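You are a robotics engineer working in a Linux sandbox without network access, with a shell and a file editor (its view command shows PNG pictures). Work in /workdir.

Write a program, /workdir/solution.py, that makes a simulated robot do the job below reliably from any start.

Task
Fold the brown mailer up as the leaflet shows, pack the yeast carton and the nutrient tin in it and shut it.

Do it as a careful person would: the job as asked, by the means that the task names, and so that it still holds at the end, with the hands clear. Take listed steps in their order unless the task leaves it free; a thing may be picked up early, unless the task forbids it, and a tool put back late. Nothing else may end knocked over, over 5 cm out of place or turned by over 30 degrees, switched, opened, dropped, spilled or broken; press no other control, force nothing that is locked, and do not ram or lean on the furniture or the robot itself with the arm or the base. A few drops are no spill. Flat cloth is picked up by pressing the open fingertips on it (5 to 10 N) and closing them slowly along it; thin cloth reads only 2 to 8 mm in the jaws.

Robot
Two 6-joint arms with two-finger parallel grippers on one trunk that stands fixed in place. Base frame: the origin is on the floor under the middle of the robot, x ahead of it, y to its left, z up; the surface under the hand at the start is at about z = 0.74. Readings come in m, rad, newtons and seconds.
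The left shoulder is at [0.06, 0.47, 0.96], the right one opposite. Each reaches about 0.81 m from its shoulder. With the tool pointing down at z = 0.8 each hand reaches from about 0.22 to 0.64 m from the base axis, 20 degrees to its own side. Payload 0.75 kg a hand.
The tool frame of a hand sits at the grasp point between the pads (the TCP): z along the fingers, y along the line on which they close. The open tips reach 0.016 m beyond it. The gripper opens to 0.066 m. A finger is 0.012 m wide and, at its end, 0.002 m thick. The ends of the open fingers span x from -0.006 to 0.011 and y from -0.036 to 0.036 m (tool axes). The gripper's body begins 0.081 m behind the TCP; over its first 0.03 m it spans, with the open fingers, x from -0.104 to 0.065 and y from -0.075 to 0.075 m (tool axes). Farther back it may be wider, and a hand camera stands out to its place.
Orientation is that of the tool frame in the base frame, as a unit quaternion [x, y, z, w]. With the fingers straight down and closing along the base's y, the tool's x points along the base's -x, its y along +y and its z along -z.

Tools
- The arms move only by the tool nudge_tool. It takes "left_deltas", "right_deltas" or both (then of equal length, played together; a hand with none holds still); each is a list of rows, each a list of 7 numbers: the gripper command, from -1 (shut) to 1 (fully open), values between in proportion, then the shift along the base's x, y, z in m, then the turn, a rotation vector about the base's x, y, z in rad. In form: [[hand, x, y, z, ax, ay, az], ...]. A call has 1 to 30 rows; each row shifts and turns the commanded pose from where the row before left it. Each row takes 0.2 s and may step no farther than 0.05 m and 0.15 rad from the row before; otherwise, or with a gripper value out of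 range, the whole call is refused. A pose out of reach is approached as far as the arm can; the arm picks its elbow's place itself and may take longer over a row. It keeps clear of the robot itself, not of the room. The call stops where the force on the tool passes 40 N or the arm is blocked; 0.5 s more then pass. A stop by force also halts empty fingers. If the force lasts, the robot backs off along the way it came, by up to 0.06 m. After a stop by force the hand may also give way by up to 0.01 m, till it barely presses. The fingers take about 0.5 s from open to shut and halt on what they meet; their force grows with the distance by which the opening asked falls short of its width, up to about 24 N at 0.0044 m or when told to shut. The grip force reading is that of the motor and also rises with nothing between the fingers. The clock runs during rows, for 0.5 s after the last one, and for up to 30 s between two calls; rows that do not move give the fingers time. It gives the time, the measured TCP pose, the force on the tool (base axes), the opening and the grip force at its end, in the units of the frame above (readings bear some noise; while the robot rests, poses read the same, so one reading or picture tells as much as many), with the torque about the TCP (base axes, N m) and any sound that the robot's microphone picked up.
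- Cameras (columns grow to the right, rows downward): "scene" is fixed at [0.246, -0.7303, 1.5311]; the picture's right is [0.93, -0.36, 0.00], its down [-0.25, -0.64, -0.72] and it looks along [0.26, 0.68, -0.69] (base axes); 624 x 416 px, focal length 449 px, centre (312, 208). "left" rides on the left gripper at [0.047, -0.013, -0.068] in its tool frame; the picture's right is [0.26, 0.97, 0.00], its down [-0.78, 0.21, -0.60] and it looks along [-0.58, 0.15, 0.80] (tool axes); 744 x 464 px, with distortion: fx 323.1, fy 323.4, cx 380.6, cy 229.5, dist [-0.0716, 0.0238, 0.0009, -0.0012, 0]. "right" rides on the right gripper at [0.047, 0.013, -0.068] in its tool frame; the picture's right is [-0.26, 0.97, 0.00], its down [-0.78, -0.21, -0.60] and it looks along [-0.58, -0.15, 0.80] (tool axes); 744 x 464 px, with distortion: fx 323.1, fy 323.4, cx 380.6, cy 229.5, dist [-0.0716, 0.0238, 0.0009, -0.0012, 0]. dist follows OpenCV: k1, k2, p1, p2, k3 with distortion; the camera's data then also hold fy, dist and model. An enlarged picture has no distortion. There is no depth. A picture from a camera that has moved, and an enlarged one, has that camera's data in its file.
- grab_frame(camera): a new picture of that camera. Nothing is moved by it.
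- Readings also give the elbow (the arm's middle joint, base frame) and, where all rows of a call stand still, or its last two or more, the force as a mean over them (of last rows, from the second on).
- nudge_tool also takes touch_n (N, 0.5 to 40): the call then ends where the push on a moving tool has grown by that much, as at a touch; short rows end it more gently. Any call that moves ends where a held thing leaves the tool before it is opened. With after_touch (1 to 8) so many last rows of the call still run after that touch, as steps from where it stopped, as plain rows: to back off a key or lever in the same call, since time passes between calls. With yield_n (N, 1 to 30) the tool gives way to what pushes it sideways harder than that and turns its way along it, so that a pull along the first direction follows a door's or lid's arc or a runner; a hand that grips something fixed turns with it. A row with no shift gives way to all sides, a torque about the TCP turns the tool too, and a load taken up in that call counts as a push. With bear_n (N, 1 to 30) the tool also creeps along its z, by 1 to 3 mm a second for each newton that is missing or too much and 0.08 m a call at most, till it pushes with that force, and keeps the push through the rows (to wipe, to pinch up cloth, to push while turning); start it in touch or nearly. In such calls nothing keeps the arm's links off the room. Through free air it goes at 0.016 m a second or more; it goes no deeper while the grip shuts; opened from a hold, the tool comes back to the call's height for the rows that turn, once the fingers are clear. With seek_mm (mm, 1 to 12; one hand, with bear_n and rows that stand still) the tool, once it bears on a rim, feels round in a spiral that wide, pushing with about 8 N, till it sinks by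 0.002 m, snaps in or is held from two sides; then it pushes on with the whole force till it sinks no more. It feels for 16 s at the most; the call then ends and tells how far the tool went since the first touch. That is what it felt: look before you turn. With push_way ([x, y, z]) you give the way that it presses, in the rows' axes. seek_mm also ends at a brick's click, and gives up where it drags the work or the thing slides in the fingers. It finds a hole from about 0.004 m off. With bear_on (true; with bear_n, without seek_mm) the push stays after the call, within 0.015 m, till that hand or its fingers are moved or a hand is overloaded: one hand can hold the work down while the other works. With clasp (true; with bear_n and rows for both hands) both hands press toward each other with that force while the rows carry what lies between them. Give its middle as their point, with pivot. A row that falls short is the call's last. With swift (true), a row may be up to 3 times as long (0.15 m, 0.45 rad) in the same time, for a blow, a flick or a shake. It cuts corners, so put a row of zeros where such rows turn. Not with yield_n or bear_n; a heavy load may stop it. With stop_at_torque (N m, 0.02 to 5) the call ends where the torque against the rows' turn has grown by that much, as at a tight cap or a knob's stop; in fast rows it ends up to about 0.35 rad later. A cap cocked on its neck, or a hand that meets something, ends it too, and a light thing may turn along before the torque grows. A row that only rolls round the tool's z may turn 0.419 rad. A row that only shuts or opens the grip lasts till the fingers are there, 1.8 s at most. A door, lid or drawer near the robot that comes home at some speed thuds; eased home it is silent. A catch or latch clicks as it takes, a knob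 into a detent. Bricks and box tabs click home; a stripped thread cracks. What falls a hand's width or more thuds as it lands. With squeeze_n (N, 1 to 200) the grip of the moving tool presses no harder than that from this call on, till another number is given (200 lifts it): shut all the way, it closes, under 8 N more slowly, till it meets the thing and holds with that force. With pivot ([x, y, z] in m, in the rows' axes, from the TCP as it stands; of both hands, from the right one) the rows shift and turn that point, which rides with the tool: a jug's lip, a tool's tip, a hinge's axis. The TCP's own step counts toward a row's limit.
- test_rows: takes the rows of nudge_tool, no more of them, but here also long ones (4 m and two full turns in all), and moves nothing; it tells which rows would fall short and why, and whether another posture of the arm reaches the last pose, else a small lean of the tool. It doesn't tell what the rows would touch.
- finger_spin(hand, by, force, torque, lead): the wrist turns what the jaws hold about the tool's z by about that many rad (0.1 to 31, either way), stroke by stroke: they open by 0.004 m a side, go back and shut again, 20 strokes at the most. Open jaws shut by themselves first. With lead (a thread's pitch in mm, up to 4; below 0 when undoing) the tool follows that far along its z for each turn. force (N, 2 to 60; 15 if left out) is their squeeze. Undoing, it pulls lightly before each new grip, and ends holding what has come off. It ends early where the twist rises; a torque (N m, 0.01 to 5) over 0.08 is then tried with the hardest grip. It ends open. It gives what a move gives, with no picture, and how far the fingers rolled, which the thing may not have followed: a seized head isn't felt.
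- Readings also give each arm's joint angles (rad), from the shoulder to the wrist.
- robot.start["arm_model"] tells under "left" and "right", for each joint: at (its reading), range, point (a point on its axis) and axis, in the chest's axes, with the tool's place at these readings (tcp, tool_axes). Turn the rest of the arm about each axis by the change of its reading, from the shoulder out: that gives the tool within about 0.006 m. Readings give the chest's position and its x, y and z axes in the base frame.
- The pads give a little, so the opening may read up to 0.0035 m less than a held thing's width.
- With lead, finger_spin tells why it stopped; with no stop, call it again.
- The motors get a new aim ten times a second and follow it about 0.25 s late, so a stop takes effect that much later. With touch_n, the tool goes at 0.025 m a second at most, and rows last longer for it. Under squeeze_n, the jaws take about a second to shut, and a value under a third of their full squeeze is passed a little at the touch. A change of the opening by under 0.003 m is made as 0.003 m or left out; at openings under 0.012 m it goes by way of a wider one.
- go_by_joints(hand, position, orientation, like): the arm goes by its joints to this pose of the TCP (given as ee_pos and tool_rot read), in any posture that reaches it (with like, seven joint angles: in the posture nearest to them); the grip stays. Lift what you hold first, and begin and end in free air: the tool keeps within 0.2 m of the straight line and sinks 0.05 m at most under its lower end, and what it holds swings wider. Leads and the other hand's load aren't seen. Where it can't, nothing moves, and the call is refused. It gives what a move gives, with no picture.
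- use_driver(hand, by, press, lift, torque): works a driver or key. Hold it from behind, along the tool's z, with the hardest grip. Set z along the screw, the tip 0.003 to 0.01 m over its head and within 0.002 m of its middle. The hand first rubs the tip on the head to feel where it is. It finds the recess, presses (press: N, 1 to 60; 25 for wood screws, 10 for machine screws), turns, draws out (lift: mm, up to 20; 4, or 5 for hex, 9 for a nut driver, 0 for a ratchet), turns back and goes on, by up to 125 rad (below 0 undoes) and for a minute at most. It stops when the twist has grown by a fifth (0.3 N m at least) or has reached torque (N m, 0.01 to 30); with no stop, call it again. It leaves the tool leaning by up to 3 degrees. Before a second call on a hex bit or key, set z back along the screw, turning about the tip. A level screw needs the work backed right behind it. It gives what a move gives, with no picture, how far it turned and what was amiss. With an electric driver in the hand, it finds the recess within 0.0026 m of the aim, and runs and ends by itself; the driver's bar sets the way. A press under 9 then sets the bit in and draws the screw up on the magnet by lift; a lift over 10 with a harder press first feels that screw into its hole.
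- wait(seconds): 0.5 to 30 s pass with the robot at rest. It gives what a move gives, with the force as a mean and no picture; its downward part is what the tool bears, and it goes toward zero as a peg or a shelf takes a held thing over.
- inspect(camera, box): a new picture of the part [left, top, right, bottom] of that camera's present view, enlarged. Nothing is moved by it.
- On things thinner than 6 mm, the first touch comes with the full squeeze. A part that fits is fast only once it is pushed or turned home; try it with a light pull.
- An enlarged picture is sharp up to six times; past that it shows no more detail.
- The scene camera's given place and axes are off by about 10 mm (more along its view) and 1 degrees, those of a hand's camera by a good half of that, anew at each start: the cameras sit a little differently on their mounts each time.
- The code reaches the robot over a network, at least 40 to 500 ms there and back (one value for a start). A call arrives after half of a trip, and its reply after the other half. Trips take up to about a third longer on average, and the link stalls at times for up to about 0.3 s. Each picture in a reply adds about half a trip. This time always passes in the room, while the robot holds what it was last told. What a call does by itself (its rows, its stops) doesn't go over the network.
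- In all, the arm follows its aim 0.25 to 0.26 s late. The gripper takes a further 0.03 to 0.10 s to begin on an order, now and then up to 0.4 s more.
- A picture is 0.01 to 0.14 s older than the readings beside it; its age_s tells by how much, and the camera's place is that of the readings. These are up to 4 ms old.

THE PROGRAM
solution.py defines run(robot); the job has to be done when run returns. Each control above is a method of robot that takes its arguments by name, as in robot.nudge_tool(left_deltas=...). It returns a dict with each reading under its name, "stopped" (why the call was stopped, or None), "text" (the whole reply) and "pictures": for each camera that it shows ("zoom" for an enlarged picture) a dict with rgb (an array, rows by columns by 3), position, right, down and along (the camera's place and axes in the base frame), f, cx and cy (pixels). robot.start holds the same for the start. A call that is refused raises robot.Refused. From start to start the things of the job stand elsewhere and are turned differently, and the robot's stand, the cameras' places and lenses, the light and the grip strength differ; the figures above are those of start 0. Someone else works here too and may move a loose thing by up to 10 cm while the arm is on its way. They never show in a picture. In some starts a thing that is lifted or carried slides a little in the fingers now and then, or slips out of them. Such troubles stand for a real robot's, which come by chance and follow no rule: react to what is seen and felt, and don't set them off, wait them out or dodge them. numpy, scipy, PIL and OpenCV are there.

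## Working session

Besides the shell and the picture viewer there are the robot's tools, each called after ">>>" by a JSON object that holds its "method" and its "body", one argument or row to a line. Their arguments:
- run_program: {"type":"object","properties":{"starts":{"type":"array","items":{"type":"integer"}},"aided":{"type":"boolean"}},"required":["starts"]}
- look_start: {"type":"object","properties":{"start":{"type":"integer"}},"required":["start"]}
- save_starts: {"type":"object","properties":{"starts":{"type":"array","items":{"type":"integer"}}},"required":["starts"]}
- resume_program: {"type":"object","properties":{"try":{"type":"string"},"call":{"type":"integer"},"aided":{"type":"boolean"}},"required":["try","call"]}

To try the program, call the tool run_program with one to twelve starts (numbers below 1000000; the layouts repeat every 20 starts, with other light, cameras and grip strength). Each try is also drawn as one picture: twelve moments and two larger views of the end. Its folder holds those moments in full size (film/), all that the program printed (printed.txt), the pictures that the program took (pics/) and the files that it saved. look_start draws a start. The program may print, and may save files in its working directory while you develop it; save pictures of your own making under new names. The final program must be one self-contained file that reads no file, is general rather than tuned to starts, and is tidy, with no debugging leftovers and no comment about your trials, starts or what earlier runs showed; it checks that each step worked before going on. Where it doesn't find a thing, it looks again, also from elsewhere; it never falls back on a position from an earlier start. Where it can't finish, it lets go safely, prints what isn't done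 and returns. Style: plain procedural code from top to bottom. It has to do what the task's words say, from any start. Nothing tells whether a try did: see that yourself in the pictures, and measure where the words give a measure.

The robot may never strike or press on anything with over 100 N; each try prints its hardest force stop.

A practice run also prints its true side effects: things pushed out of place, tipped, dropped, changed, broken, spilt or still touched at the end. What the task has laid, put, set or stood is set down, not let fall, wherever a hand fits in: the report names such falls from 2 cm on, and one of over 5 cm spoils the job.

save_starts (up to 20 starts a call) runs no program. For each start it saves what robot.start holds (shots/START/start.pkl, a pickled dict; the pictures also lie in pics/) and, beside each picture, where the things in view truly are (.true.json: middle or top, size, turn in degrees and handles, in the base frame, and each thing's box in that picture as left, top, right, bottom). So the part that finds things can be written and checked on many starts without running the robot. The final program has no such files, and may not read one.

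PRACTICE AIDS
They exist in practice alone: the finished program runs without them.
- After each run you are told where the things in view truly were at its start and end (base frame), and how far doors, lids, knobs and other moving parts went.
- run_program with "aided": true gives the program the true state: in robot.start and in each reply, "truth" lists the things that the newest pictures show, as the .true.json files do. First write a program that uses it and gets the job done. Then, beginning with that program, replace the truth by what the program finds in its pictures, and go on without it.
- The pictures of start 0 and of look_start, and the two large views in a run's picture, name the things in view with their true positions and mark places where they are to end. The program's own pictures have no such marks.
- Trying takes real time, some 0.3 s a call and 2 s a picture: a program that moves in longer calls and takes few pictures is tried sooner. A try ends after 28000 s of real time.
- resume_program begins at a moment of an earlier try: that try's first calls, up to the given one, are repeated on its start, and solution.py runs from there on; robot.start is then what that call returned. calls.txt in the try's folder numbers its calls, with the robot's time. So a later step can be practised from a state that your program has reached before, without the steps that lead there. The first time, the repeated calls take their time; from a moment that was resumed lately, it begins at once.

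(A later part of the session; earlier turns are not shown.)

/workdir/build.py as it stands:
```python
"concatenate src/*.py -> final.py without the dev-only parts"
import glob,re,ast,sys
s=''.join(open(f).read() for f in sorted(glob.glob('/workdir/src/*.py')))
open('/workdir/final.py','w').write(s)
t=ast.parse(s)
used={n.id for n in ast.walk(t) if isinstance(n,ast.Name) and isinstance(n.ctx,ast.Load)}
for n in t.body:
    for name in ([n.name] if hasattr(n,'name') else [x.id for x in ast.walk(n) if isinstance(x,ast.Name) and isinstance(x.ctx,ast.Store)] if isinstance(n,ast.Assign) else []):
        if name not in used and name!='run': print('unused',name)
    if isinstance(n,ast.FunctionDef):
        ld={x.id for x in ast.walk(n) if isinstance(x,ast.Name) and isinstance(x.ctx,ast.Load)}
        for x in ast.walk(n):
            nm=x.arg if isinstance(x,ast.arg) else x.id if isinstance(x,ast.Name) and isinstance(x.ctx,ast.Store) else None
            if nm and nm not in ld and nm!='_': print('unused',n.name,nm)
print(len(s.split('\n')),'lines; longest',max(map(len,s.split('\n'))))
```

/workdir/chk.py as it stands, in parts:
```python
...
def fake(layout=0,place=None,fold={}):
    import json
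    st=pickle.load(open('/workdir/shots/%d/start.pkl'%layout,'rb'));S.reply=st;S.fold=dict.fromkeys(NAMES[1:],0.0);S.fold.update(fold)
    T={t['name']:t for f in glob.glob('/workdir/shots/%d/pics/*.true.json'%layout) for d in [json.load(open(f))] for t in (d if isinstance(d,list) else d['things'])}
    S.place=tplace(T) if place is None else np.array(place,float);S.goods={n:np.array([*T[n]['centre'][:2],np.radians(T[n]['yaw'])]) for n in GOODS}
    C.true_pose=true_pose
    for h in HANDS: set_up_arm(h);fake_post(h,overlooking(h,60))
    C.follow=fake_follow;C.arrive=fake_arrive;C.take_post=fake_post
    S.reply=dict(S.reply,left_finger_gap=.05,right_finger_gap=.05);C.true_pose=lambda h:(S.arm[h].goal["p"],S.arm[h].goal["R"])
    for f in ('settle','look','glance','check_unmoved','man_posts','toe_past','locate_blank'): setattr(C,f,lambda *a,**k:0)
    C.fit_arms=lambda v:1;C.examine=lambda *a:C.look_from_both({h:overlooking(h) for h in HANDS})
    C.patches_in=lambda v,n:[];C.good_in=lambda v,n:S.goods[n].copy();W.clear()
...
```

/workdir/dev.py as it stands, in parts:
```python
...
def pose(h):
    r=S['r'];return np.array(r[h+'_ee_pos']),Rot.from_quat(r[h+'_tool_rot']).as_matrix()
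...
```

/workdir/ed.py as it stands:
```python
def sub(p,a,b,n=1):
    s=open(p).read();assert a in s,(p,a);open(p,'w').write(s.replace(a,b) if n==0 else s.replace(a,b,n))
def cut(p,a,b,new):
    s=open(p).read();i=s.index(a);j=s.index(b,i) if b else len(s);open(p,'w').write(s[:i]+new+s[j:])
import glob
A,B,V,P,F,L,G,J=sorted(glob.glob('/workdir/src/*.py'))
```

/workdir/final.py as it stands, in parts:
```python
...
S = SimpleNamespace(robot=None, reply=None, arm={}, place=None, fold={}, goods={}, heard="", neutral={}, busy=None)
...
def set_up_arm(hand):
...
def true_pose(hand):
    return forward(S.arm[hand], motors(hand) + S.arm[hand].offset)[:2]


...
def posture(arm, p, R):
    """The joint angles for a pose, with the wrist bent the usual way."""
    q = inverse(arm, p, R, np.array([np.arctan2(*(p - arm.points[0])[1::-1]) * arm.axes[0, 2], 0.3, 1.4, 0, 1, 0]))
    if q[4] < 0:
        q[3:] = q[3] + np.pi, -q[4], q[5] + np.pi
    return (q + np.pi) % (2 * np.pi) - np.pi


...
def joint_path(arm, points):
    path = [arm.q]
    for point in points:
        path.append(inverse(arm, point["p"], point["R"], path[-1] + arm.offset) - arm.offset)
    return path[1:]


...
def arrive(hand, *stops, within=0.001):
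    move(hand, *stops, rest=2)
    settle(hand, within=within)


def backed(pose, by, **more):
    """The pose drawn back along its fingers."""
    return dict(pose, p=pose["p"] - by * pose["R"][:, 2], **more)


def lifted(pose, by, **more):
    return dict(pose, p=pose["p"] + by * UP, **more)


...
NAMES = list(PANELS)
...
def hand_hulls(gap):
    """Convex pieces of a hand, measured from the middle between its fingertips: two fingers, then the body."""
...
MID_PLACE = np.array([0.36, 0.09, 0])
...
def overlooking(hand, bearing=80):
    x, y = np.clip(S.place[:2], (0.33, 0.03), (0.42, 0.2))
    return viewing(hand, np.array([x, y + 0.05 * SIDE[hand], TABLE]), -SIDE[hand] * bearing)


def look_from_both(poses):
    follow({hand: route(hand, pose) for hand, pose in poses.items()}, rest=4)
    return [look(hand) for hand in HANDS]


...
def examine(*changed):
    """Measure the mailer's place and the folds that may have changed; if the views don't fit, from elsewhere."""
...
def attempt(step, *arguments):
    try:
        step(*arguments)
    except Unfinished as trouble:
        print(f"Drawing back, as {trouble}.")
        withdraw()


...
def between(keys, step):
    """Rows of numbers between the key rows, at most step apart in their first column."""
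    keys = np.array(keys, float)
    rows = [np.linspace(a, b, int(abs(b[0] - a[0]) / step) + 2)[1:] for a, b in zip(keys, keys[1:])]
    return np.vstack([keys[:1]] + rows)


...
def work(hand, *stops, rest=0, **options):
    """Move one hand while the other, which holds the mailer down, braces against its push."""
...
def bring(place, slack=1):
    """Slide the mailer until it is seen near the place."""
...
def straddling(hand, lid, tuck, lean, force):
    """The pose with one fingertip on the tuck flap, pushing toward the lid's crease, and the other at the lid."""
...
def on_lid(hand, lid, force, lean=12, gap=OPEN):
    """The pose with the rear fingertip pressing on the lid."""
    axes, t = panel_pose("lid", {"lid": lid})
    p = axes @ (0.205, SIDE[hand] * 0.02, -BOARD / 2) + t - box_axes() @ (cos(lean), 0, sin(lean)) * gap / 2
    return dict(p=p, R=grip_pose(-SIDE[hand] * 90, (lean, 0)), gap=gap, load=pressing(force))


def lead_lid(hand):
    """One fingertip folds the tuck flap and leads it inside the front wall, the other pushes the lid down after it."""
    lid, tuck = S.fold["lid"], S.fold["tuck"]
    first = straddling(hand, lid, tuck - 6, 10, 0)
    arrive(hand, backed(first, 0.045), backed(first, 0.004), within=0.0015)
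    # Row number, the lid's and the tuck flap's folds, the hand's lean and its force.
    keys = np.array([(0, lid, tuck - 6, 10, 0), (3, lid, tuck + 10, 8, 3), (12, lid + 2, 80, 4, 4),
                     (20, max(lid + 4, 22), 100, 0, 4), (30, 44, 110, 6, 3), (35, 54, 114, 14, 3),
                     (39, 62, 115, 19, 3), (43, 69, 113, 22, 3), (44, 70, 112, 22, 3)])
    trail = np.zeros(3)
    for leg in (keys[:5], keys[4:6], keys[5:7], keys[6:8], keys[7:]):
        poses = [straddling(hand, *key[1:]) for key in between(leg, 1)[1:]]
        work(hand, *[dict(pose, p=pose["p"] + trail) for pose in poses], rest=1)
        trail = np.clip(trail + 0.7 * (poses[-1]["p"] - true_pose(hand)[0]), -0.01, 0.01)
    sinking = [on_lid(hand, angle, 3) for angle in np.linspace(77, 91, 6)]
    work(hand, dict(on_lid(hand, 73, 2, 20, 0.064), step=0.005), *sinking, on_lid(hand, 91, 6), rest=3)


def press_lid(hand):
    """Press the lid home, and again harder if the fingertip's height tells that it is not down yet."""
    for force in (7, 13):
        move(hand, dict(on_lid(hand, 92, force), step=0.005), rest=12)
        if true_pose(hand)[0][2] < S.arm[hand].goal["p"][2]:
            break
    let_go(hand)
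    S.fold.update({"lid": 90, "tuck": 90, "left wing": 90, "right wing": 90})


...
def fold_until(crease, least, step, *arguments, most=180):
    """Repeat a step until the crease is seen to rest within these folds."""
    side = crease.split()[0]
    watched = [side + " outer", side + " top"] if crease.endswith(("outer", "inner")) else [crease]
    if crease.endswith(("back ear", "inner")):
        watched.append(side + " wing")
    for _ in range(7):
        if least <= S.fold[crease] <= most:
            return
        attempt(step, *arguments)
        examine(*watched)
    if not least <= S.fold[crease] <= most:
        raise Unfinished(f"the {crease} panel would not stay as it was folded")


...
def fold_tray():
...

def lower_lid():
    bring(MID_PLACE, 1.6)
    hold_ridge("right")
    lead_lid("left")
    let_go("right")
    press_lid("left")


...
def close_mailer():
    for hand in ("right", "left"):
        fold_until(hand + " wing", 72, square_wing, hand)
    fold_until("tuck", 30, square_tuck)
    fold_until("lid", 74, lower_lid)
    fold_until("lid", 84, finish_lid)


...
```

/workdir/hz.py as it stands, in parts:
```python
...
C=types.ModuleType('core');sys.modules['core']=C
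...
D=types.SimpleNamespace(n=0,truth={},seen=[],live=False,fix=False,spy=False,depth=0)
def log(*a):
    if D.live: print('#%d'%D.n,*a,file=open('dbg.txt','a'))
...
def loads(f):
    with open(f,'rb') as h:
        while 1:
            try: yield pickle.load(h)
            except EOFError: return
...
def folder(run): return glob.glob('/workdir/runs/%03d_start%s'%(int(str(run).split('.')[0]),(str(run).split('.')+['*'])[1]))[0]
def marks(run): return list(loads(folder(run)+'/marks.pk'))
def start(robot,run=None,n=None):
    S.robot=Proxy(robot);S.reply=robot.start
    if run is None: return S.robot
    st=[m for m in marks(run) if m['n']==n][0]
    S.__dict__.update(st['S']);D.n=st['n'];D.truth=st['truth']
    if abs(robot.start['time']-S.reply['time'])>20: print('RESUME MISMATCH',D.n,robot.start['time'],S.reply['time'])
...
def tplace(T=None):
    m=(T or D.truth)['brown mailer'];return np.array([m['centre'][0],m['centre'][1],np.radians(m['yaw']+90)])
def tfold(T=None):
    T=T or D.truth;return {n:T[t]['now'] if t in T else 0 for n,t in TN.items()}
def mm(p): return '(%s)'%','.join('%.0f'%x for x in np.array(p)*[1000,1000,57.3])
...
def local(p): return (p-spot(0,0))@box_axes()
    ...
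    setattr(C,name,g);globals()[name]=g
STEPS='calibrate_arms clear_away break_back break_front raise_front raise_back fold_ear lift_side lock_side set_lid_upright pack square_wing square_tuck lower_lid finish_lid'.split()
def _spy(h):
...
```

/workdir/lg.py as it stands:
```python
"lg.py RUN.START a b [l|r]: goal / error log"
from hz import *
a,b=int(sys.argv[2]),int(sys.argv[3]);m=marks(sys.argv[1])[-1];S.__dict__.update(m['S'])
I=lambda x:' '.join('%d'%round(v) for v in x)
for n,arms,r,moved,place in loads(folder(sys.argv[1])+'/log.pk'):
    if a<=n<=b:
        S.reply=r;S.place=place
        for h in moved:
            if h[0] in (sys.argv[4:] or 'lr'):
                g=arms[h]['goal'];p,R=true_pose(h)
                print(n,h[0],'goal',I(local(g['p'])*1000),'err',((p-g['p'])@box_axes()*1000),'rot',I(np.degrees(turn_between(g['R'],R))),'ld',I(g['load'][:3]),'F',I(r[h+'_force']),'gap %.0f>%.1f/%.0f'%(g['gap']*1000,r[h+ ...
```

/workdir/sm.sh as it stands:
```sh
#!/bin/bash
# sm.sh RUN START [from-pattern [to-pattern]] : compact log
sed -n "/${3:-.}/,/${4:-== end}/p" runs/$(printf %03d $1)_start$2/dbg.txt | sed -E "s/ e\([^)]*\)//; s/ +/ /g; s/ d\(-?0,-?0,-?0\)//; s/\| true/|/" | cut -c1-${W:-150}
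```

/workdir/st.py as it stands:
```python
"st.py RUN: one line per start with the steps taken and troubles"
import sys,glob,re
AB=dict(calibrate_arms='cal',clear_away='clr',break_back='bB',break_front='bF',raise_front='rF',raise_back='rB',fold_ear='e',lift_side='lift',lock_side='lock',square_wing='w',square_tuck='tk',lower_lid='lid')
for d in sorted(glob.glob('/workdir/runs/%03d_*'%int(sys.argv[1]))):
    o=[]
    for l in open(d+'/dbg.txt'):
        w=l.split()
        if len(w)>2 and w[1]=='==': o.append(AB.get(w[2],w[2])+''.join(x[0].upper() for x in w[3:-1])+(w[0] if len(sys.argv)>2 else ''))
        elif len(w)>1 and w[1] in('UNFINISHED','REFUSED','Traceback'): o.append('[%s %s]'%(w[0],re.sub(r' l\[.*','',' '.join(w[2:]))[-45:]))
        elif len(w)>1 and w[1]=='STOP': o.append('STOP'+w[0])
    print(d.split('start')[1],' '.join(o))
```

View /workdir/v/s1.png

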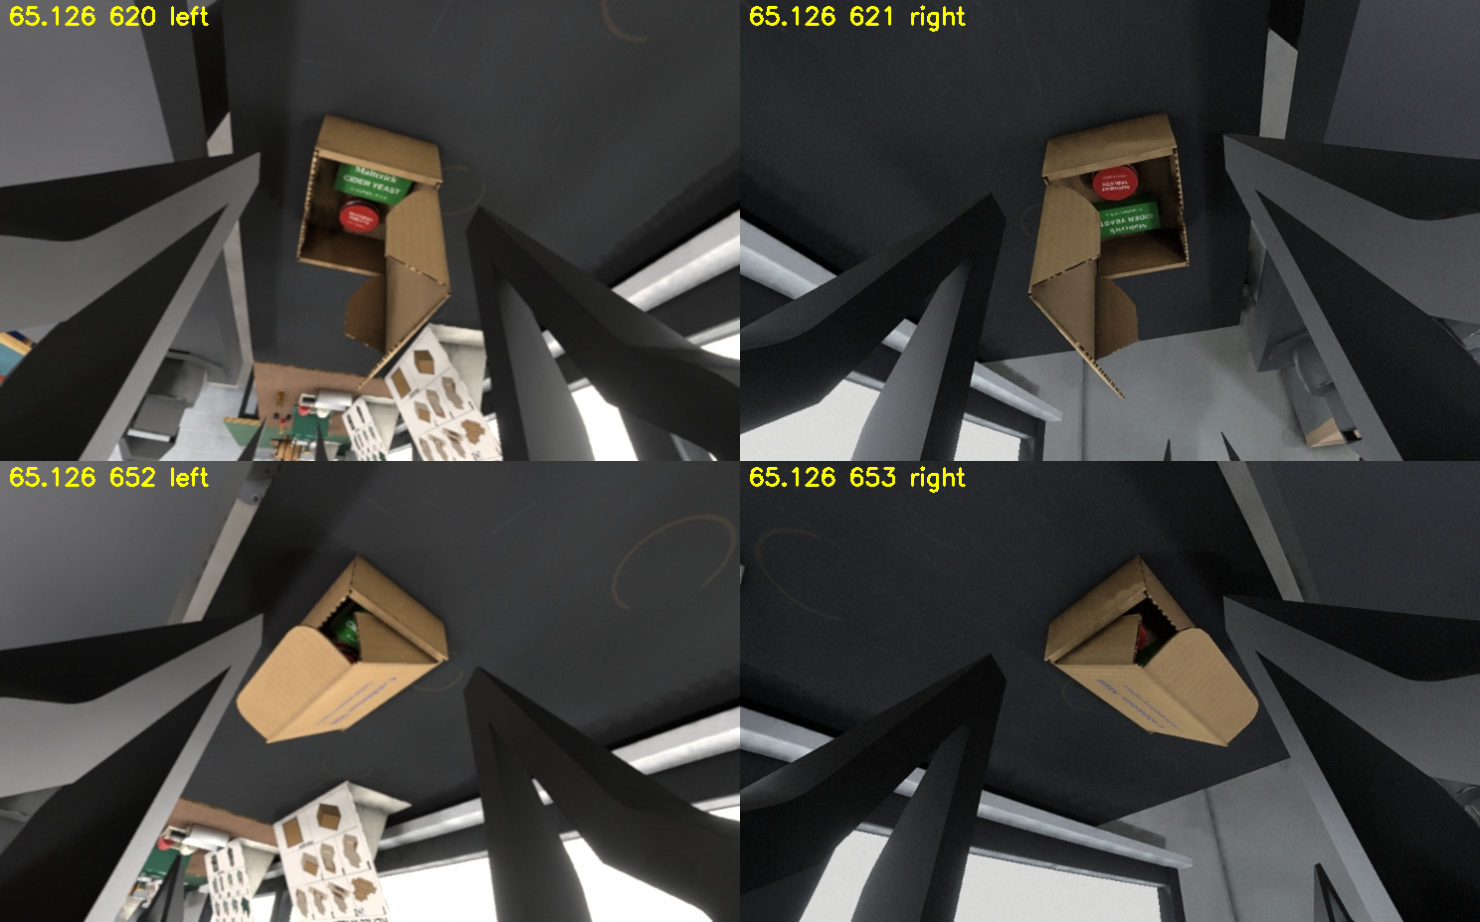

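```bash
cd /workdir && cat > t33.py <<'E'
"front fingertip (true mailer frame) at each leg of lead_lid"
from hz import *
for d in sys.argv[1:]:
    run=d.replace('runs/0','').replace('_start','.')
    if not os.path.exists(d+'/marks.pk'): continue
    ms=marks(run)
    for i,m in enumerate(ms):
        if m['label']!='lower_lid' or ms[i-1]['label']=='lower_lid' and run=='65.126': continue
        S.__dict__.update(m['S']);out=[];e=S.place-tplace(m['truth']);f0=dict(S.fold);tf0=tfold(m['truth'])
        for n,arms,r,moved,place in loads(d+'/log.pk'):
            if m['n']<n<ms[i+1]['n'] and len(moved)==2 and arms['left']['goal']['load'].any():
                S.reply=r;S.place=place;p,R=true_pose('left');g=r['left_finger_gap']
                tip=min((local(p+s*R[:,1]*g/2) for s in(1,-1)),key=lambda t:t[0])
                out.append('%d,%d/%d%s'%(round(tip[0]*1000),round(tip[2]*1000),round(g*1000),'S' if r['stopped'] else ''))
        tf=tfold(ms[i+1]['truth'])
        print(run.ljust(6),mm(e).ljust(11),'L%d/%d'%(f0['lid'],tf0['lid']),*[o.ljust(11) for o in out[-6:-1]],'S'*any('S' in o for o in out),'-> %d'%tf['lid'],'moved',mm(tplace(ms[i+1]['truth'])-tplace(m['truth'])))
E
python3 t33.py runs/06[1245]*
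```

```text
61.32  (1,-8,-0)   L2/0 -33,121/47  -40,103/46  -45,89/46   -48,74/50   -49,73/50    -> 86 moved (-7,-15,1)
61.34  (2,3,1)     L3/0 -30,115/46  -40,98/46   -45,85/46   -48,75/50   -49,73/50    -> 91 moved (0,0,0)
62.25  (8,3,-0)    L5/3 -33,122/46  -42,103/46  -45,87/46   -47,74/48   -49,72/50    -> 91 moved (0,2,0)
62.26  (-3,-4,-1)  L1/0 -31,122/46  -40,103/46  -44,88/46   -47,73/49   -48,70/51    -> 91 moved (-1,2,0)
62.30  (-3,-1,-1)  L1/-1 -32,122/46  -41,102/46  -44,88/46   -49,76/50   -49,72/50    -> 91 moved (-1,2,0)
62.37  (-5,4,1)    L3/1 -33,123/45  -41,102/45  -45,89/46   -48,72/50   -48,73/50    -> 91 moved (0,2,0)
62.38  (-2,10,1)   L0/0 -32,122/46  -41,102/46  -45,88/46   -47,74/48   -48,72/51    -> 91 moved (0,3,0)
62.39  (-2,1,-0)   L1/0 -42,101/46S -41,102/45  -41,89/45   -48,77/50   -49,75/49   S -> 90 moved (13,2,2)
62.40  (2,3,-0)    L2/0  -> 0 moved (-6,-17,0)
62.40  (2,3,0)     L2/0 -32,124/46  -40,102/45  -45,88/45   -47,74/48   -47,69/51    -> 91 moved (12,27,0)
64.102 (-0,-1,0)   L0/-2 -36,119/46  -43,101/46  -42,88/46   -45,76/48   -48,73/50    -> 91 moved (0,1,0)
64.105 (8,3,-1)    L1/0 -34,123/45  -41,103/45  -45,87/45   -47,73/50   -47,73/50    -> 91 moved (0,2,-1)
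64.106 (-2,-4,-1)  L6/4 -28,123/45  -40,102/45  -45,87/45   -48,74/50   -48,73/50    -> 91 moved (-1,1,0)
64.108 (-7,-1,-0)  L1/0 -31,123/45  -40,102/45  -45,88/45   -47,74/48   -49,70/51    -> 91 moved (-1,2,0)
64.110 (-3,-2,-1)  L0/0 -32,123/46  -40,101/46  -44,89/46   -49,73/51   -49,72/50    -> 91 moved (-1,2,0)
64.111 (1,-3,-0)   L3/1 -32,122/45  -41,102/45  -44,88/45   -48,75/50   -49,72/50    -> 91 moved (0,0,0)
64.113 (3,-5,-1)   L1/0 -32,121/46  -42,102/46  -45,89/46   -48,73/50   -48,72/50    -> 91 moved (0,1,0)
64.117 (-4,5,0)    L2/0 -40,102/46S -40,102/46  -42,91/46   -46,77/48   -48,73/50   S -> 89 moved (-3,2,1)
64.118 (-4,7,2)    L0/0 -33,122/46  -40,102/46  -44,87/46   -46,74/48   -47,72/50    -> 91 moved (0,2,0)
64.119 (-3,1,-0)   L3/1 -35,119/45  -42,101/46  -44,89/45   -46,78/50   -47,74/50    -> 91 moved (-1,2,-1)
64.33  (4,-5,-1)   L3/1 -40,103/46S -39,103/46  -41,91/46   -47,76/50   -48,74/50   S -> 89 moved (0,1,-1)
65.120 (3,4,-0)    L2/0 -41,103/46S -42,102/46  -42,92/46   -48,77/50   -49,73/50   S -> 89 moved (0,1,-1)
65.121 (-5,-0,-1)  L3/0 -33,123/47  -41,103/46  -45,87/46   -47,74/50   -48,73/50    -> 91 moved (-2,0,1)
65.122 (-0,-1,-0)  L0/0 -40,107/48S -40,104/45  -45,90/45   -47,77/48   -48,73/49   S -> 89 moved (-2,0,1)
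65.123 (0,4,-0)    L1/0 -32,122/46  -42,102/46  -45,87/46   -47,73/50   -48,72/50    -> 91 moved (0,-5,4)
65.124 (-5,-2,-1)  L0/-1 -38,120/48  -39,102/45  -43,89/46   -48,76/50   -48,73/50    -> 91 moved (0,0,0)
65.125 (8,4,-1)    L1/0 -42,104/46  -43,102/46S -49,76/46   -49,69/50   -49,70/50   S -> 91 moved (0,1,-1)
65.126 (-3,-3,-1)  L1/0 -40,103/46S -40,103/46  -45,89/46   -47,78/49   -48,76/49   S -> 53 moved (-4,2,1)
65.127 (8,2,-0)    L0/0 -34,120/45  -40,102/46  -43,90/46   -46,75/50   -47,73/50    -> 91 moved (0,2,0)
65.129 (0,-1,0)    L0/-1 -32,122/46  -40,103/46  -44,87/46   -47,74/49   -48,73/50    -> 91 moved (0,2,0)
65.132 (0,-7,-1)   L1/0 -31,124/46  -41,102/46  -46,87/46   -48,75/51   -49,73/50    -> 91 moved (-1,2,0)
65.134 (3,3,0)     L1/0 -31,122/46  -41,103/46  -44,88/46   -49,74/49   -49,73/49    -> 91 moved (0,1,0)
65.136 (-0,2,-1)   L3/1 -34,123/48  -41,104/47  -45,88/47   -46,75/48   -49,69/52    -> 91 moved (1,-1,3)
```

```bash
cd /workdir && cat > /tmp/e.py <<'E'
from ed import *
cut(L,'def lead_lid(hand):','def press_lid(','''def lead_lid(hand):
    """One fingertip folds the tuck flap and leads it inside the front wall, the other pushes the lid down after it.
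    Once the flap's edge is well below the wall's top, the first finger climbs out over the wall."""
    lid, tuck = S.fold["lid"], S.fold["tuck"]
    # Row number, the lid's and the tuck flap's folds, the hand's lean and its force.
    keys = np.array([(0, lid, tuck - 6, 10, 0), (3, lid, tuck + 10, 8, 3), (12, lid + 2, max(80, tuck + 15), 4, 4),
                     (20, 22, 100, 0, 4), (30, 44, 110, 6, 3), (35, 54, 114, 14, 3), (39, 62, 115, 19, 3),
                     (43, 69, 113, 22, 3), (46, 74, 110, 22, 3)])
    keys = np.maximum(keys, (0, lid, 0, np.interp(lid, (30, 44, 62), (0, 6, 19)), 0))
    first = straddling(hand, *keys[0, 1:])
    arrive(hand, backed(first, 0.045), backed(first, 0.004), within=0.0015)
    trail = np.zeros(3)
    for leg in (keys[:5], keys[4:6], keys[5:7], keys[6:8], keys[7:]):
        poses = [straddling(hand, *key[1:]) for key in between(leg, 1)[1:]]
        work(hand, *[dict(pose, p=pose["p"] + trail) for pose in poses], rest=1)
        trail = np.clip(trail + 0.7 * (poses[-1]["p"] - true_pose(hand)[0]), -0.01, 0.01)
    climbing = lifted(on_lid(hand, 76, 3, 5, 0.056), trail[2], step=0.005)
    sinking = [on_lid(hand, angle, 3) for angle in np.linspace(80, 91, 5)]
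    work(hand, climbing, *sinking, on_lid(hand, 91, 6), rest=3)


''')
sub(J,'''def lower_lid():
    bring(MID_PLACE, 1.6)
''','''def lower_lid():
    if S.fold["lid"] < 20:  # a lid that hangs lower is in the way of the hand that drags the tray
        bring(MID_PLACE, 1.6)
''')
sub(J,'''        watched.append(side + " wing")
''','''        watched.append(side + " wing")
    if crease == "lid":
        watched.append("tuck")
''')
E
python3 - < /tmp/e.py; python3 build.py; cat > solution.py <<'E'
import sys; sys.path.insert(0,'/workdir')
from hz import *
@guarded
def run(robot):
    start(robot,'65.126',653)
    C.examine('lid','tuck')
    D.spy=True
    C.attempt(C.lower_lid);C.examine('lid','tuck')
E
```

```text
1691 lines; longest 120
```

>>> {"method": "resume_program", "body": {
  "try": "065_start126",
  "call": 653,
  "aided": true
}}

```text
start 126: the program ran to its end; ended at 1457 s after 31 calls; force stops 0; side effects: none; picture: runs/066_start126/film.png
truly, at the start (base frame, m): brown mailer middle [0.327, -0.086, 0.741], turned -90.0 degrees; yeast carton middle [0.403, 0.198, 0.749], turned 10.0 degrees; brown mailer inside top [0.331, -0.086, 0.743], turned -90.0 degrees; nutrient tin middle [0.498, -0.334, 0.749], turned -38.0 degrees; brown mailer right inner wall middle [0.328, -0.277, 0.741], turned to 0.0 degrees (shut 90.0, open 0.0); brown mailer right wall top middle [0.327, -0.244, 0.741], turned to 0.0 degrees (shut 90.0, open 0.0); brown mailer right outer wall middle [0.327, -0.21, 0.741], turned to 0.0 degrees (shut 90.0, open 0.0); brown mailer right back ear middle [0.418, -0.203, 0.741], turned to 0.0 degrees (shut 90.0, open 0.0); brown mailer left outer wall middle [0.326, 0.038, 0.741], turned to 0.0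 degrees (shut 90.0, open 0.0); brown mailer left front ear middle [0.235, 0.031, 0.741], turned to -0.0 degrees (shut 90.0, open 0.0); brown mailer left wall top middle [0.326, 0.072, 0.741], turned to 0.0 degrees (shut 90.0, open 0.0); brown mailer left inner wall middle [0.326, 0.105, 0.741], turned to 0.0 degrees (shut 90.0, open 0.0); brown mailer right front ear middle [0.236, -0.204, 0.741], turned to -0.0 degrees (shut 90.0, open 0.0); brown mailer right lid wing middle [0.511, -0.19, 0.741], turned to 0.0 degrees (shut 90.0, open 0.0); brown mailer left back ear middle [0.417, 0.032, 0.741], turned to 0.0 degrees (shut 90.0, open 0.0); brown mailer front wall middle [0.235, -0.087, 0.741], turned to 0.0 degrees (shut 90.0, open 0.0)
truly, at the end (base frame, m): brown mailer right wall top middle [0.35, 0.002, 0.802], turned to 93.5 degrees (shut 90.0, open 0.0); brown mailer left wall top middle [0.352, 0.182, 0.802], turned to 92.8 degrees (shut 90.0, open 0.0); brown mailer right outer wall middle [0.35, -0.002, 0.772], turned to 89.6 degrees (shut 90.0, open 0.0); brown mailer left outer wall middle [0.352, 0.186, 0.772], turned to 89.6 degrees (shut 90.0, open 0.0); brown mailer right lid wing middle [0.351, 0.01, 0.778], turned to 90.3 degrees (shut 90.0, open 0.0); brown mailer left lid wing middle [0.352, 0.174, 0.778], turned to 89.6 degrees (shut 90.0, open 0.0); brown mailer right inner wall middle [0.351, 0.006, 0.772], turned to 85.8 degrees (shut 90.0, open 0.0); brown mailer left inner wall middle [0.352, 0.178, 0.772], turned to 86.6 degrees (shut 90.0, open 0.0); brown mailer lid middle [0.352, 0.092, 0.8], turned to 91.1 degrees (shut 90.0, open 0.0); brown mailer front wall middle [0.289, 0.093, 0.772], turned to 89.3 degrees (shut 90.0,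 open 0.0); brown mailer tuck flap middle [0.292, 0.093, 0.771], turned to 88.5 degrees (shut 90.0, open 0.0); brown mailer back wall middle [0.412, 0.091, 0.772], turned to 91.1 degrees (shut 90.0, open 0.0)
truly, parts that move: brown mailer right inner wall turns from 90 (shut) to 0 (open) degrees: 0 at the start, -0.2 to 108.2 on the way, 85.8 at the end; brown mailer right wall top turns from 90 (shut) to 0 (open) degrees: 0 at the start, -0.2 to 99.3 on the way, 93.5 at the end; brown mailer right outer wall turns from 90 (shut) to 0 (open) degrees: 0 at the start, -0.3 to 90.5 on the way, 89.6 at the end; brown mailer right back ear turns from 90 (shut) to 0 (open) degrees: 0 at the start, -4.6 to 145.8 on the way, 89.6 at the end; brown mailer left outer wall turns from 90 (shut) to 0 (open) degrees: 0 at the start, 0 to 90.4 on the way, 89.6 at the end; brown mailer left front ear turns from 90 (shut) to 0 (open) degrees: -0 at the start, -20.5 to 149.8 on the way, 89.5 at the end; brown mailer left wall top turns from 90 (shut) to 0 (open) degrees: 0 at the start, 0 to 98.4 on the way, 92.8 at the end; brown mailer left inner wall turns from 90 (shut) to 0 (open) degrees: 0 at the start, -0.1 to 109.7 on the way, 86.6 at the end
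```

```bash
cd /workdir && W=200 ./sm.sh 66 126; python3 lg.py 66.126 660 690 l; python3 st.py 65
```

```text
#656 EXAM Lid=60 Tk=52 F=89 B=88 n425/0.75 | F=91 B=91 Lid=54 Tk=58 lfe=90 lbe=90 lw=90 lo=90 lt=93 li=86 rfe=90 rbe=90 rw=90 ro=90 rt=94 ri=86 @(351,90,0)
#656 == lower_lid t=1402
#668 lead_lid:105 l[-23 21 98]g48/1 Lid=58 Tk=110 @(352,91,0)
#670 lead_lid:105 l[-22 21 99]g46/2 @(352,91,0)
#672 lead_lid:105 l[-21 20 94]g46/1 Tk=116 @(352,91,0)
#674 lead_lid:105 l[-24 19 86]g49/2 Lid=65 Tk=113 @(352,91,0)
#676 lead_lid:105 l[-24 18 76]g56/1 Lid=71 Tk=109 @(352,91,0)
#678 lead_lid:109 l[-50 20 56]g66/0 Lid=89 Tk=91 @(352,91,0)
#684 EXAM Lid=88 Tk=85 F=89 B=88 n423/0.85 | @(351,92,0)
#684 == end t=1456
664 l goal -57 20 129 err [-1.8 -1.2 -0.6] rot 0 0 0 ld -1 0 -1 F 1 -4 6 gap 35>35.1/0
665 l goal -57 20 129 err [-0.1 -0.3 -0.8] rot 0 0 0 ld -1 0 -1 F 4 -10 -2 gap 35>35.1/0
666 l goal -24 20 99 err [-0.9  1.1 -0.7] rot 0 0 0 ld 2 0 -2 F -10 14 1 gap 48>48.3/1
667 l goal -24 20 99 err [ 0.2  0.9 -1.7] rot 0 0 0 ld 2 0 -2 F -10 13 2 gap 48>48.3/1
669 l goal -22 19 100 err [-0.1  1.5 -0.6] rot 0 0 0 ld 2 0 -2 F -8 7 3 gap 46>45.9/2
671 l goal -23 19 96 err [ 1.4  1.  -1.5] rot 0 0 0 ld 2 0 -2 F 0 -3 6 gap 46>45.9/1
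673 l goal -26 19 85 err [ 2.1 -0.2  0.7] rot 0 0 0 ld 2 0 -2 F 0 -2 6 gap 49>49.4/2
675 l goal -26 20 75 err [ 2.  -1.4  0.8] rot 0 0 0 ld 3 0 -1 F 0 -3 6 gap 55>56.2/1
677 l goal -51 20 59 err [ 1.   0.1 -2.7] rot 0 0 0 ld 0 0 -6 F 1 -1 6 gap 66>65.9/0
680 l goal -51 20 57 err [ 0.1  0.8 -4.3] rot 0 0 0 ld 0 0 -7 F 4 -5 8 gap 66>65.9/0
681 l goal -65 20 126 err [-0.5 -0.9  0.7] rot 0 0 0 ld 0 0 0 F 0 3 -8 gap 66>65.9/0
682 l goal -31 207 234 err [-1.1  0.7  4.9] rot 0 0 0 ld 0 0 0 F 1 -2 -8 gap 66>65.9/0
120 cal clrYC clrNT cal bB [#102 nd was stopped on its way move:224 follow:217] [#103 move:224 follow:199 joint_path:173 inverse:95] [#103 move:224 follow:199 joint_path:173 inverse:95] bB bB bF rF rB eLB eRB eRF eLF liftL lockL seatL STOP#386 liftR lockR seatR STOP#447 packYC packNT wR wL tk lid STOP#624 end
121 cal clrYC clrNT cal bB bB bF rF rB eLB eRB eRF eLF liftL lockL seatL STOP#357 liftR lockR seatR STOP#429 packYC packNT wR wL tk lid end
122 cal clrYC clrNT cal bB bB bF rF rB eLB eRB eRF eLF liftL lockL seatL STOP#368 liftR lockR seatR STOP#433 packYC packNT wR wL tk lid STOP#616 end
123 cal clrYC clrNT cal bB bB bF rF rB eLB eRB eRF eLF liftL lockL seatL STOP#381 liftR lockR seatR STOP#444 packYC packNT wR wL tk lid end
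124 cal clrYC clrNT cal bB bB bF rF rB eLB eRB eRF eLF liftL lockL seatL liftR lockR seatR STOP#443 packYC packNT wR wL tk lid end
125 cal clrYC clrNT cal bB bB bF rF rB eLB eRB eRF eLF liftL lockL seatL STOP#419 liftR lockR seatR packYC packNT wR wL tk lid STOP#656 end
126 cal clrYC clrNT cal bB bB bF rF rB eLB eRB eRF eLF liftL lockL seatL STOP#397 liftR lockR seatR STOP#472 packYC packNT wR wL tk lid STOP#634 lid [#743 move:224 follow:199 joint_path:173 inverse:95] [#754  not slide into reach lower_lid:155 bring:236] lid [#765 move:224 follow:199 joint_path:173 inverse:95] [#776 move:224 follow:199 joint_path:173 inverse:95] [#787 move:224 follow:199 joint_path:173 inverse:95] [#798 move:224 follow:199 joint_path:173 inverse:95] [#809 move:224 follow:199 joint_path:173 inverse:95] [#820 move:224 follow:199 joint_path:173 inverse:95] [#831 move:224 follow:199 joint_path:173 inverse:95] [#842 move:224 follow:199 joint_path:173 inverse:95] [#853  not slide into reach lower_lid:155 bring:236] lid [#864 move:224 follow:199 joint_path:173 inverse:95] [#875 move:224 follow:199 joint_path:173 inverse:95] [#886 move:224 follow:199 joint_path:173 inverse:95] [#897 move:224 follow:199 joint_path:173 inverse:95] [#908 move:224 follow:199 joint_path:173 inverse:95] [#919 move:224 follow:199 joint_path:173 inverse:95] [#930 move:224 follow:199 joint_path:173 inverse:95] [#941 move:224 follow:199 joint_path:173 inverse:95] [#952  not slide into reach lower_lid:155 bring:236] lid [#963 move:224 follow:199 joint_path:173 inverse:95] [#974 move:224 follow:199 joint_path:173 inverse:95] [#985 move:224 follow:199 joint_path:173 inverse:95] [#996 move:224 follow:199 joint_path:173 inverse:95] [#1007 move:224 follow:199 joint_path:173 inverse:95] [#1018 move:224 follow:199 joint_path:173 inverse:95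] [#1029 move:224 follow:199 joint_path:173 inverse:95] [#1040 move:224 follow:199 joint_path:173 inverse:95] [#1051  not slide into reach lower_lid:155 bring:236] lid [#1062 move:224 follow:199 joint_path:173 inverse:95] [#1073 move:224 follow:199 joint_path:173 inverse:95] [#1084 move:224 follow:199 joint_path:173 inverse:95] [#1095 move:224 follow:199 joint_path:173 inverse:95] [#1106 move:224 follow:199 joint_path:173 inverse:95] [#1117 move:224 follow:199 joint_path:173 inverse:95] [#1128 move:224 follow:199 joint_path:173 inverse:95] [#1139 move:224 follow:199 joint_path:173 inverse:95] [#1150  not slide into reach lower_lid:155 bring:236] lid [#1161 move:224 follow:199 joint_path:173 inverse:95] [#1172 move:224 follow:199 joint_path:173 inverse:95] [#1183 move:224 follow:199 joint_path:173 inverse:95] [#1194 move:224 follow:199 joint_path:173 inverse:95] [#1205 move:224 follow:199 joint_path:173 inverse:95] [#1216 move:224 follow:199 joint_path:173 inverse:95] [#1227 move:224 follow:199 joint_path:173 inverse:95] [#1238 move:224 follow:199 joint_path:173 inverse:95] [#1249  not slide into reach lower_lid:155 bring:236] end
127 cal clrYC clrNT cal bB bB bF rF rB eLB eRB eRF eLF liftL [#345 de fell back flat lift_side:90 raise_side:326] liftL lockL seatL STOP#408 liftR lockR seatR STOP#472 packYC packNT wR wL tk lid end
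129 cal clrYC clrNT cal bB bB bB STOP#148 bF rF rB eLB eRB eRF eLF liftL lockL seatL set_lid_upright liftR lockR seatR STOP#482 packYC packNT wR wL tk lid end
132 cal clrYC clrNT cal bB bB bF rF rB eLB eRB eRF eLF liftL lockL seatL STOP#391 liftR lockR seatR STOP#456 packYC packNT wR wL tk lid end
134 cal clrYC clrNT cal bB STOP#99 [#99 and was stopped on its way work:48 follow:217] [#100 move:224 follow:199 joint_path:173 inverse:95] [#100 move:224 follow:199 joint_path:173 inverse:95] bB bB bF rF rB eLB eRB eRF eLF liftL lockL seatL STOP#384 liftR lockR seatR STOP#446 packYC packNT wR wL tk lid end
136 cal clrYC clrNT cal bB bB bB bF rF rB eLB eRB eRF eLF liftL lockL seatL STOP#420 liftR lockR STOP#486 seatR packYC packNT wR wL tk lid end
```

```bash
cd /workdir; grep -A7 "^#102 TXT\|^#102 STOP" runs/065_start120/dbg.txt | cut -c1-260;  python3 lg.py 65.120 94 106 l; grep -A6 "^#99 STOP" runs/065_start134/dbg.txt | cut -c1-220; python3 lg.py 65.134 92 102; cat > /tmp/t.py <<'E'
from hz import *
for run,a,b in(('65.120',94,106),('65.134',93,103)):
    m=marks(run)[-1];S.__dict__.update(m['S']);print(np.round(S.arm['left'].limits.T,2).tolist())
    for n,arms,r,moved,place in loads(folder(run)+'/log.pk'):
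        if a<=n<=b and 'left' in moved: print(n,np.round(arms['left']['q'],2).tolist(),np.round(np.array(r['left_joint angles'])[JOINTS],2).tolist())
E
python3 - < /tmp/t.py
```

```text
#102 TXT left hand out of reach, approached as far as the arm can: row 4 (row 4: joint 2 at its end (1 is at the shoulder); short by 0.005 m and 0.017 rad)
#102 UNFINISHED a hand was stopped on its way move:224 follow:217 l[198 96  5]g65/0 r[-1 12 5]g66/0
#102 WITHDRAW
#103 UNFINISHED a pose lies out of the arm's reach move:224 follow:199 joint_path:173 inverse:95 l[198 96  5]g66/0 r[-1 13 5]g66/0
#103 UNFINISHED a pose lies out of the arm's reach move:224 follow:199 joint_path:173 inverse:95 l[198 96  5]g66/0 r[-1 13 5]g66/0
#108 posts
#113 EXAM B=1 F=1 Lid=-0 n955/1.00 e(2,3,0) | true  @(314,60,9)
#113 == break_back t=203
94 l goal 199 96 36 err [-0.8  0.6 -3.1] rot 0 0 0 ld 0 0 0 F -3 1 -4 gap 66>65.7/0
95 l goal 199 96 36 err [-0.   1.5 -2.9] rot 0 0 0 ld 0 0 0 F 27 -16 -4 gap 66>65.7/0
97 l goal 200 96 11 err [ 5.8 -3.  21.1] rot -1 -2 0 ld 0 0 0 F -7 5 2 gap 66>65.7/0
98 l goal 200 96 11 err [-1.9  0.5 -5.7] rot 0 0 0 ld 0 0 0 F 4 -2 9 gap 66>65.7/0
99 l goal 200 96 11 err [-2.8  0.7 -5.6] rot 0 0 0 ld 0 0 0 F -22 13 5 gap 66>66.0/1
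100 l goal 200 96 11 err [-2.6  0.6 -5.9] rot 0 0 0 ld 0 0 0 F 16 -9 7 gap 66>65.7/0
101 l goal 200 96 11 err [-2.7  0.6 -5.9] rot 0 0 0 ld 0 0 0 F 15 -8 7 gap 66>65.7/0
102 l goal 199 96 5 err [-1.   0.8 -0.3] rot 0 0 1 ld 0 0 -4 F 19 -10 14 gap 66>65.0/0
103 l goal 198 96 5 err [-0.2 -0.1  0.2] rot 0 0 0 ld 0 0 0 F -18 11 12 gap 66>65.7/0
104 l goal -38 206 234 err [ -3.5  -1.6 -12.4] rot 1 1 0 ld 0 0 0 F 9 -6 1 gap 66>65.7/0
#99 STOP stopped in row 23 (right hand): the force on the tool passed its limit at 40 N (the readings are from after the stop); the commanded pose is now the m
#99 UNFINISHED a hand was stopped on its way work:48 follow:217 l[181 93 76]g49/0 r[ 0 12 7]g66/0
#99 WITHDRAW
#100 UNFINISHED a pose lies out of the arm's reach move:224 follow:199 joint_path:173 inverse:95 l[182 95 79]g66/0 r[ 0 12 7]g66/0
#100 UNFINISHED a pose lies out of the arm's reach move:224 follow:199 joint_path:173 inverse:95 l[182 95 79]g66/0 r[ 0 12 7]g66/0
#105 posts
#112 EXAM B=1 F=1 Lid=-1 n947/1.00 e(2,2,0) | true  @(331,68,-2)
92 l goal 200 96 12 err [ 1.7 -0.7  0.2] rot 0 -1 0 ld 0 0 0 F 6 -3 4 gap 66>66.0/0
93 l goal 200 96 12 err [-1.6  1.1 -2.8] rot 0 0 0 ld 0 0 0 F -15 9 3 gap 66>66.0/0
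94 l goal 200 96 12 err [ 2.1 -1.5 -0.6] rot 0 -1 0 ld 0 0 0 F 16 -9 -3 gap 66>66.0/0
95 l goal 200 96 12 err [-3.1  1.6 -4.4] rot 0 1 0 ld 0 0 0 F 25 -15 -6 gap 66>66.0/0
96 l goal 200 96 12 err [-0.9  0.1  0.6] rot 0 0 0 ld 0 0 0 F 7 -5 -4 gap 66>66.0/0
97 l goal 199 96 6 err [0.5 0.5 0.2] rot 0 0 0 ld 0 0 -4 F -13 8 10 gap 66>66.0/0
98 l goal 199 96 6 err [ 0.7  0.4 -0.4] rot 0 0 0 ld -4 -1 0 F -6 9 3 gap 30>56.8/4
98 r goal 0 10 5 err [0.7 1.7 1.2] rot 0 0 0 ld 3 1 -10 F -12 -16 21 gap 66>66.0/0
99 l goal 175 96 93 err [  5.6  -2.3 -17.1] rot 0 1 0 ld -4 -1 1 F -23 14 -1 gap 30>49.3/0
99 r goal 0 10 5 err [0.4 1.9 1.3] rot 0 0 0 ld 3 1 -10 F -3 -5 3 gap 66>66.0/0
100 l goal 181 93 76 err [2.  1.4 3.5] rot 0 0 0 ld 0 0 0 F -18 10 -3 gap 66>66.0/0
101 l goal -38 206 234 err [5.9 0.9 9.7] rot -1 -1 0 ld 0 0 0 F 9 -7 2 gap 66>66.0/0
102 r goal 0 12 7 err [0.9 1.2 2. ] rot 0 0 0 ld 0 0 0 F -5 -9 -2 gap 66>66.0/0
[[-3.05, -1.82, 0.03, -3.05, -1.83, -3.05], [3.05, 1.22, 3.11, 3.05, 2.2, 3.05]]
94 [0.52, 1.17, 0.51, 0.17, 1.59, -0.75] [0.52, 1.17, 0.52, 0.17, 1.59, -0.74]
95 [0.52, 1.17, 0.51, 0.17, 1.59, -0.75] [0.52, 1.17, 0.53, 0.17, 1.58, -0.74]
97 [0.52, 1.23, 0.48, 0.17, 1.57, -0.75] [0.52, 1.19, 0.48, 0.17, 1.57, -0.75]
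98 [0.52, 1.23, 0.48, 0.17, 1.57, -0.75] [0.52, 1.22, 0.52, 0.18, 1.54, -0.76]
99 [0.52, 1.23, 0.48, 0.17, 1.57, -0.75] [0.52, 1.22, 0.51, 0.18, 1.55, -0.76]
100 [0.52, 1.23, 0.48, 0.17, 1.57, -0.75] [0.52, 1.22, 0.52, 0.18, 1.54, -0.75]
101 [0.52, 1.23, 0.48, 0.17, 1.57, -0.75] [0.52, 1.22, 0.52, 0.18, 1.54, -0.75]
102 [0.52, 1.23, 0.5, 0.17, 1.55, -0.75] [0.52, 1.2, 0.55, 0.18, 1.52, -0.75]
103 [0.52, 1.2, 0.55, 0.17, 1.52, -0.75] [0.52, 1.2, 0.55, 0.18, 1.52, -0.75]
104 [0.53, -0.19, 2.03, 0.24, 1.21, -1.08] [0.54, -0.17, 2.05, 0.24, 1.2, -1.08]
[[-3.05, -1.82, 0.03, -3.05, -1.83, -3.05], [3.05, 1.22, 3.11, 3.05, 2.2, 3.05]]
93 [0.53, 1.21, 0.51, 0.15, 1.55, -0.79] [0.53, 1.22, 0.51, 0.14, 1.55, -0.79]
94 [0.53, 1.21, 0.51, 0.15, 1.55, -0.79] [0.53, 1.22, 0.5, 0.14, 1.54, -0.79]
95 [0.53, 1.21, 0.51, 0.15, 1.55, -0.79] [0.52, 1.22, 0.52, 0.15, 1.55, -0.79]
96 [0.53, 1.21, 0.51, 0.15, 1.55, -0.79] [0.52, 1.22, 0.5, 0.15, 1.55, -0.79]
97 [0.53, 1.22, 0.52, 0.15, 1.53, -0.79] [0.53, 1.22, 0.52, 0.15, 1.53, -0.8]
98 [0.53, 1.22, 0.52, 0.15, 1.53, -0.79] [0.53, 1.22, 0.53, 0.14, 1.52, -0.8]
99 [0.55, 0.95, 0.75, 0.15, 1.56, -0.77] [0.55, 1.02, 0.67, 0.15, 1.58, -0.77]
100 [0.54, 1.03, 0.67, 0.15, 1.59, -0.77] [0.54, 1.02, 0.66, 0.15, 1.59, -0.77]
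101 [0.54, -0.2, 2.04, 0.21, 1.2, -1.12] [0.52, -0.21, 2.02, 0.22, 1.21, -1.13]
```

```bash
cd /workdir && cat > t34.py <<'E'
"Monte Carlo of joint margins over the whole job: t34.py seed N [NAME=x,y ...]"
import sys,pickle,types,numpy as np,traceback,collections
M=types.ModuleType('m');exec(compile(open('final.py').read(),'final.py','exec'),M.__dict__);S=M.S
rng=np.random.default_rng(int(sys.argv[1]));N=int(sys.argv[2])
for a in sys.argv[3:]:
    k,v=a.split('=');getattr(M,k+'_PLACE')[:2]=eval(v)
start=pickle.load(open('shots/0/start.pkl','rb'))
rec=collections.defaultdict(dict);cur=[0,'']
def note(k,v): k=(cur[1],)+k;rec[k][cur[0]]=min(v,rec[k].get(cur[0],9))
def follow(routes,rest=0,**k):
    S.busy=next(iter(routes));S.heard+='click click'
    for h,pts in routes.items():
        arm=S.arm[h];pts=pts[::-1][::2][::-1]
        for p,q in zip(pts,M.joint_path(arm,pts)):
            m=np.minimum(q-arm.limits[:,0],arm.limits[:,1]-q)
            note((h,'lim%d'%m.argmin()),m.min());note((h,'stretch'),q[2]-0.35);note((h,'wrist'),abs(q[4])-0.08)
            body=np.vstack(M.hand_hulls(p['gap'])[:3])@p['R'].T+p['p'];low=body[body[:,2]<0.85]
            if len(low): note((h,'keepout/10'),10*(low[:,0].min()-0.172))
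            arm.q,arm.goal=q,p
M.follow=follow
for n in 'settle glance check_unmoved'.split(): setattr(M,n,lambda *a,**k:0)
M.examine=lambda *a:M.look_from_both({h:M.overlooking(h) for h in M.HANDS})
M.look=lambda c:None;M.true_pose=lambda h:(S.arm[h].goal['p']-(0,0,1e-3),S.arm[h].goal['R'])
def attempt(f,*a):
    cur[1]=' '.join([f.__name__]+[x for x in a if isinstance(x,str)])
    try: f(*a)
    except M.Unfinished as e:
        note((S.busy,str(e)[:20]),-1)
        for h in M.HANDS: arm=S.arm[h];arm.goal=M.overlooking(h);arm.q=M.posture(arm,arm.goal['p'],arm.goal['R'])
M.attempt=attempt
def bring(place,slack=1):
    if np.any(np.abs(S.place-place)>slack*np.array([.008,.015,.05])): (M.slide_blank if S.fold["front"] < 60 else M.drag_tray)(place);M.examine()
    S.place=place+slack*rng.uniform(-1,1,3)*[.008,.015,.05]
M.bring=bring
for i in range(N):
    cur[0]=i;S.reply=dict(start);S.fold=dict.fromkeys(M.NAMES[1:],0.0);S.place=M.NEAR_PLACE
    for h in M.HANDS:
        M.set_up_arm(h);a=S.arm[h];a.goal=M.overlooking(h);a.q=M.posture(a,a.goal['p'],a.goal['R']);S.reply[h+'_finger_gap']=0.05
        a.offset=rng.normal(size=6)*[.02,.004,.005,.055,.03,.035]
    M.fold_tray();M.close_mailer()
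for k,v in rec.items():
    v=np.array(list(v.values()))
    if v.min()<0.03: print(*k,'neg %d/%d'%((v<0).sum(),N),'min %.2f med %.2f'%(v.min(),np.median(v)))
E
(time python3 t34.py 1 30) > /tmp/o1 2>&1 &
python3 t34.py 1 30 NEAR=0.318,0.07 > /tmp/o2 2>&1; wait; cat /tmp/o1; echo; cat /tmp/o2
```

```text
break_back left stretch neg 1/30 min -0.12 med 0.30
break_back left lim1 neg 1/30 min -0.09 med 0.11
square_wing right right stretch neg 2/30 min -0.05 med 0.27
square_wing right right a pose lies out of t neg 10/30 min -1.00 med -1.00
break_back left a pose lies out of t neg 1/30 min -1.00 med -1.00

real	1m26.958s
user	1m23.289s
sys	0m0.120s

square_wing right right lim1 neg 0/30 min 0.03 med 0.24
square_wing right right stretch neg 2/30 min -0.12 med 0.30
square_wing right right a pose lies out of t neg 10/30 min -1.00 med -1.00
```

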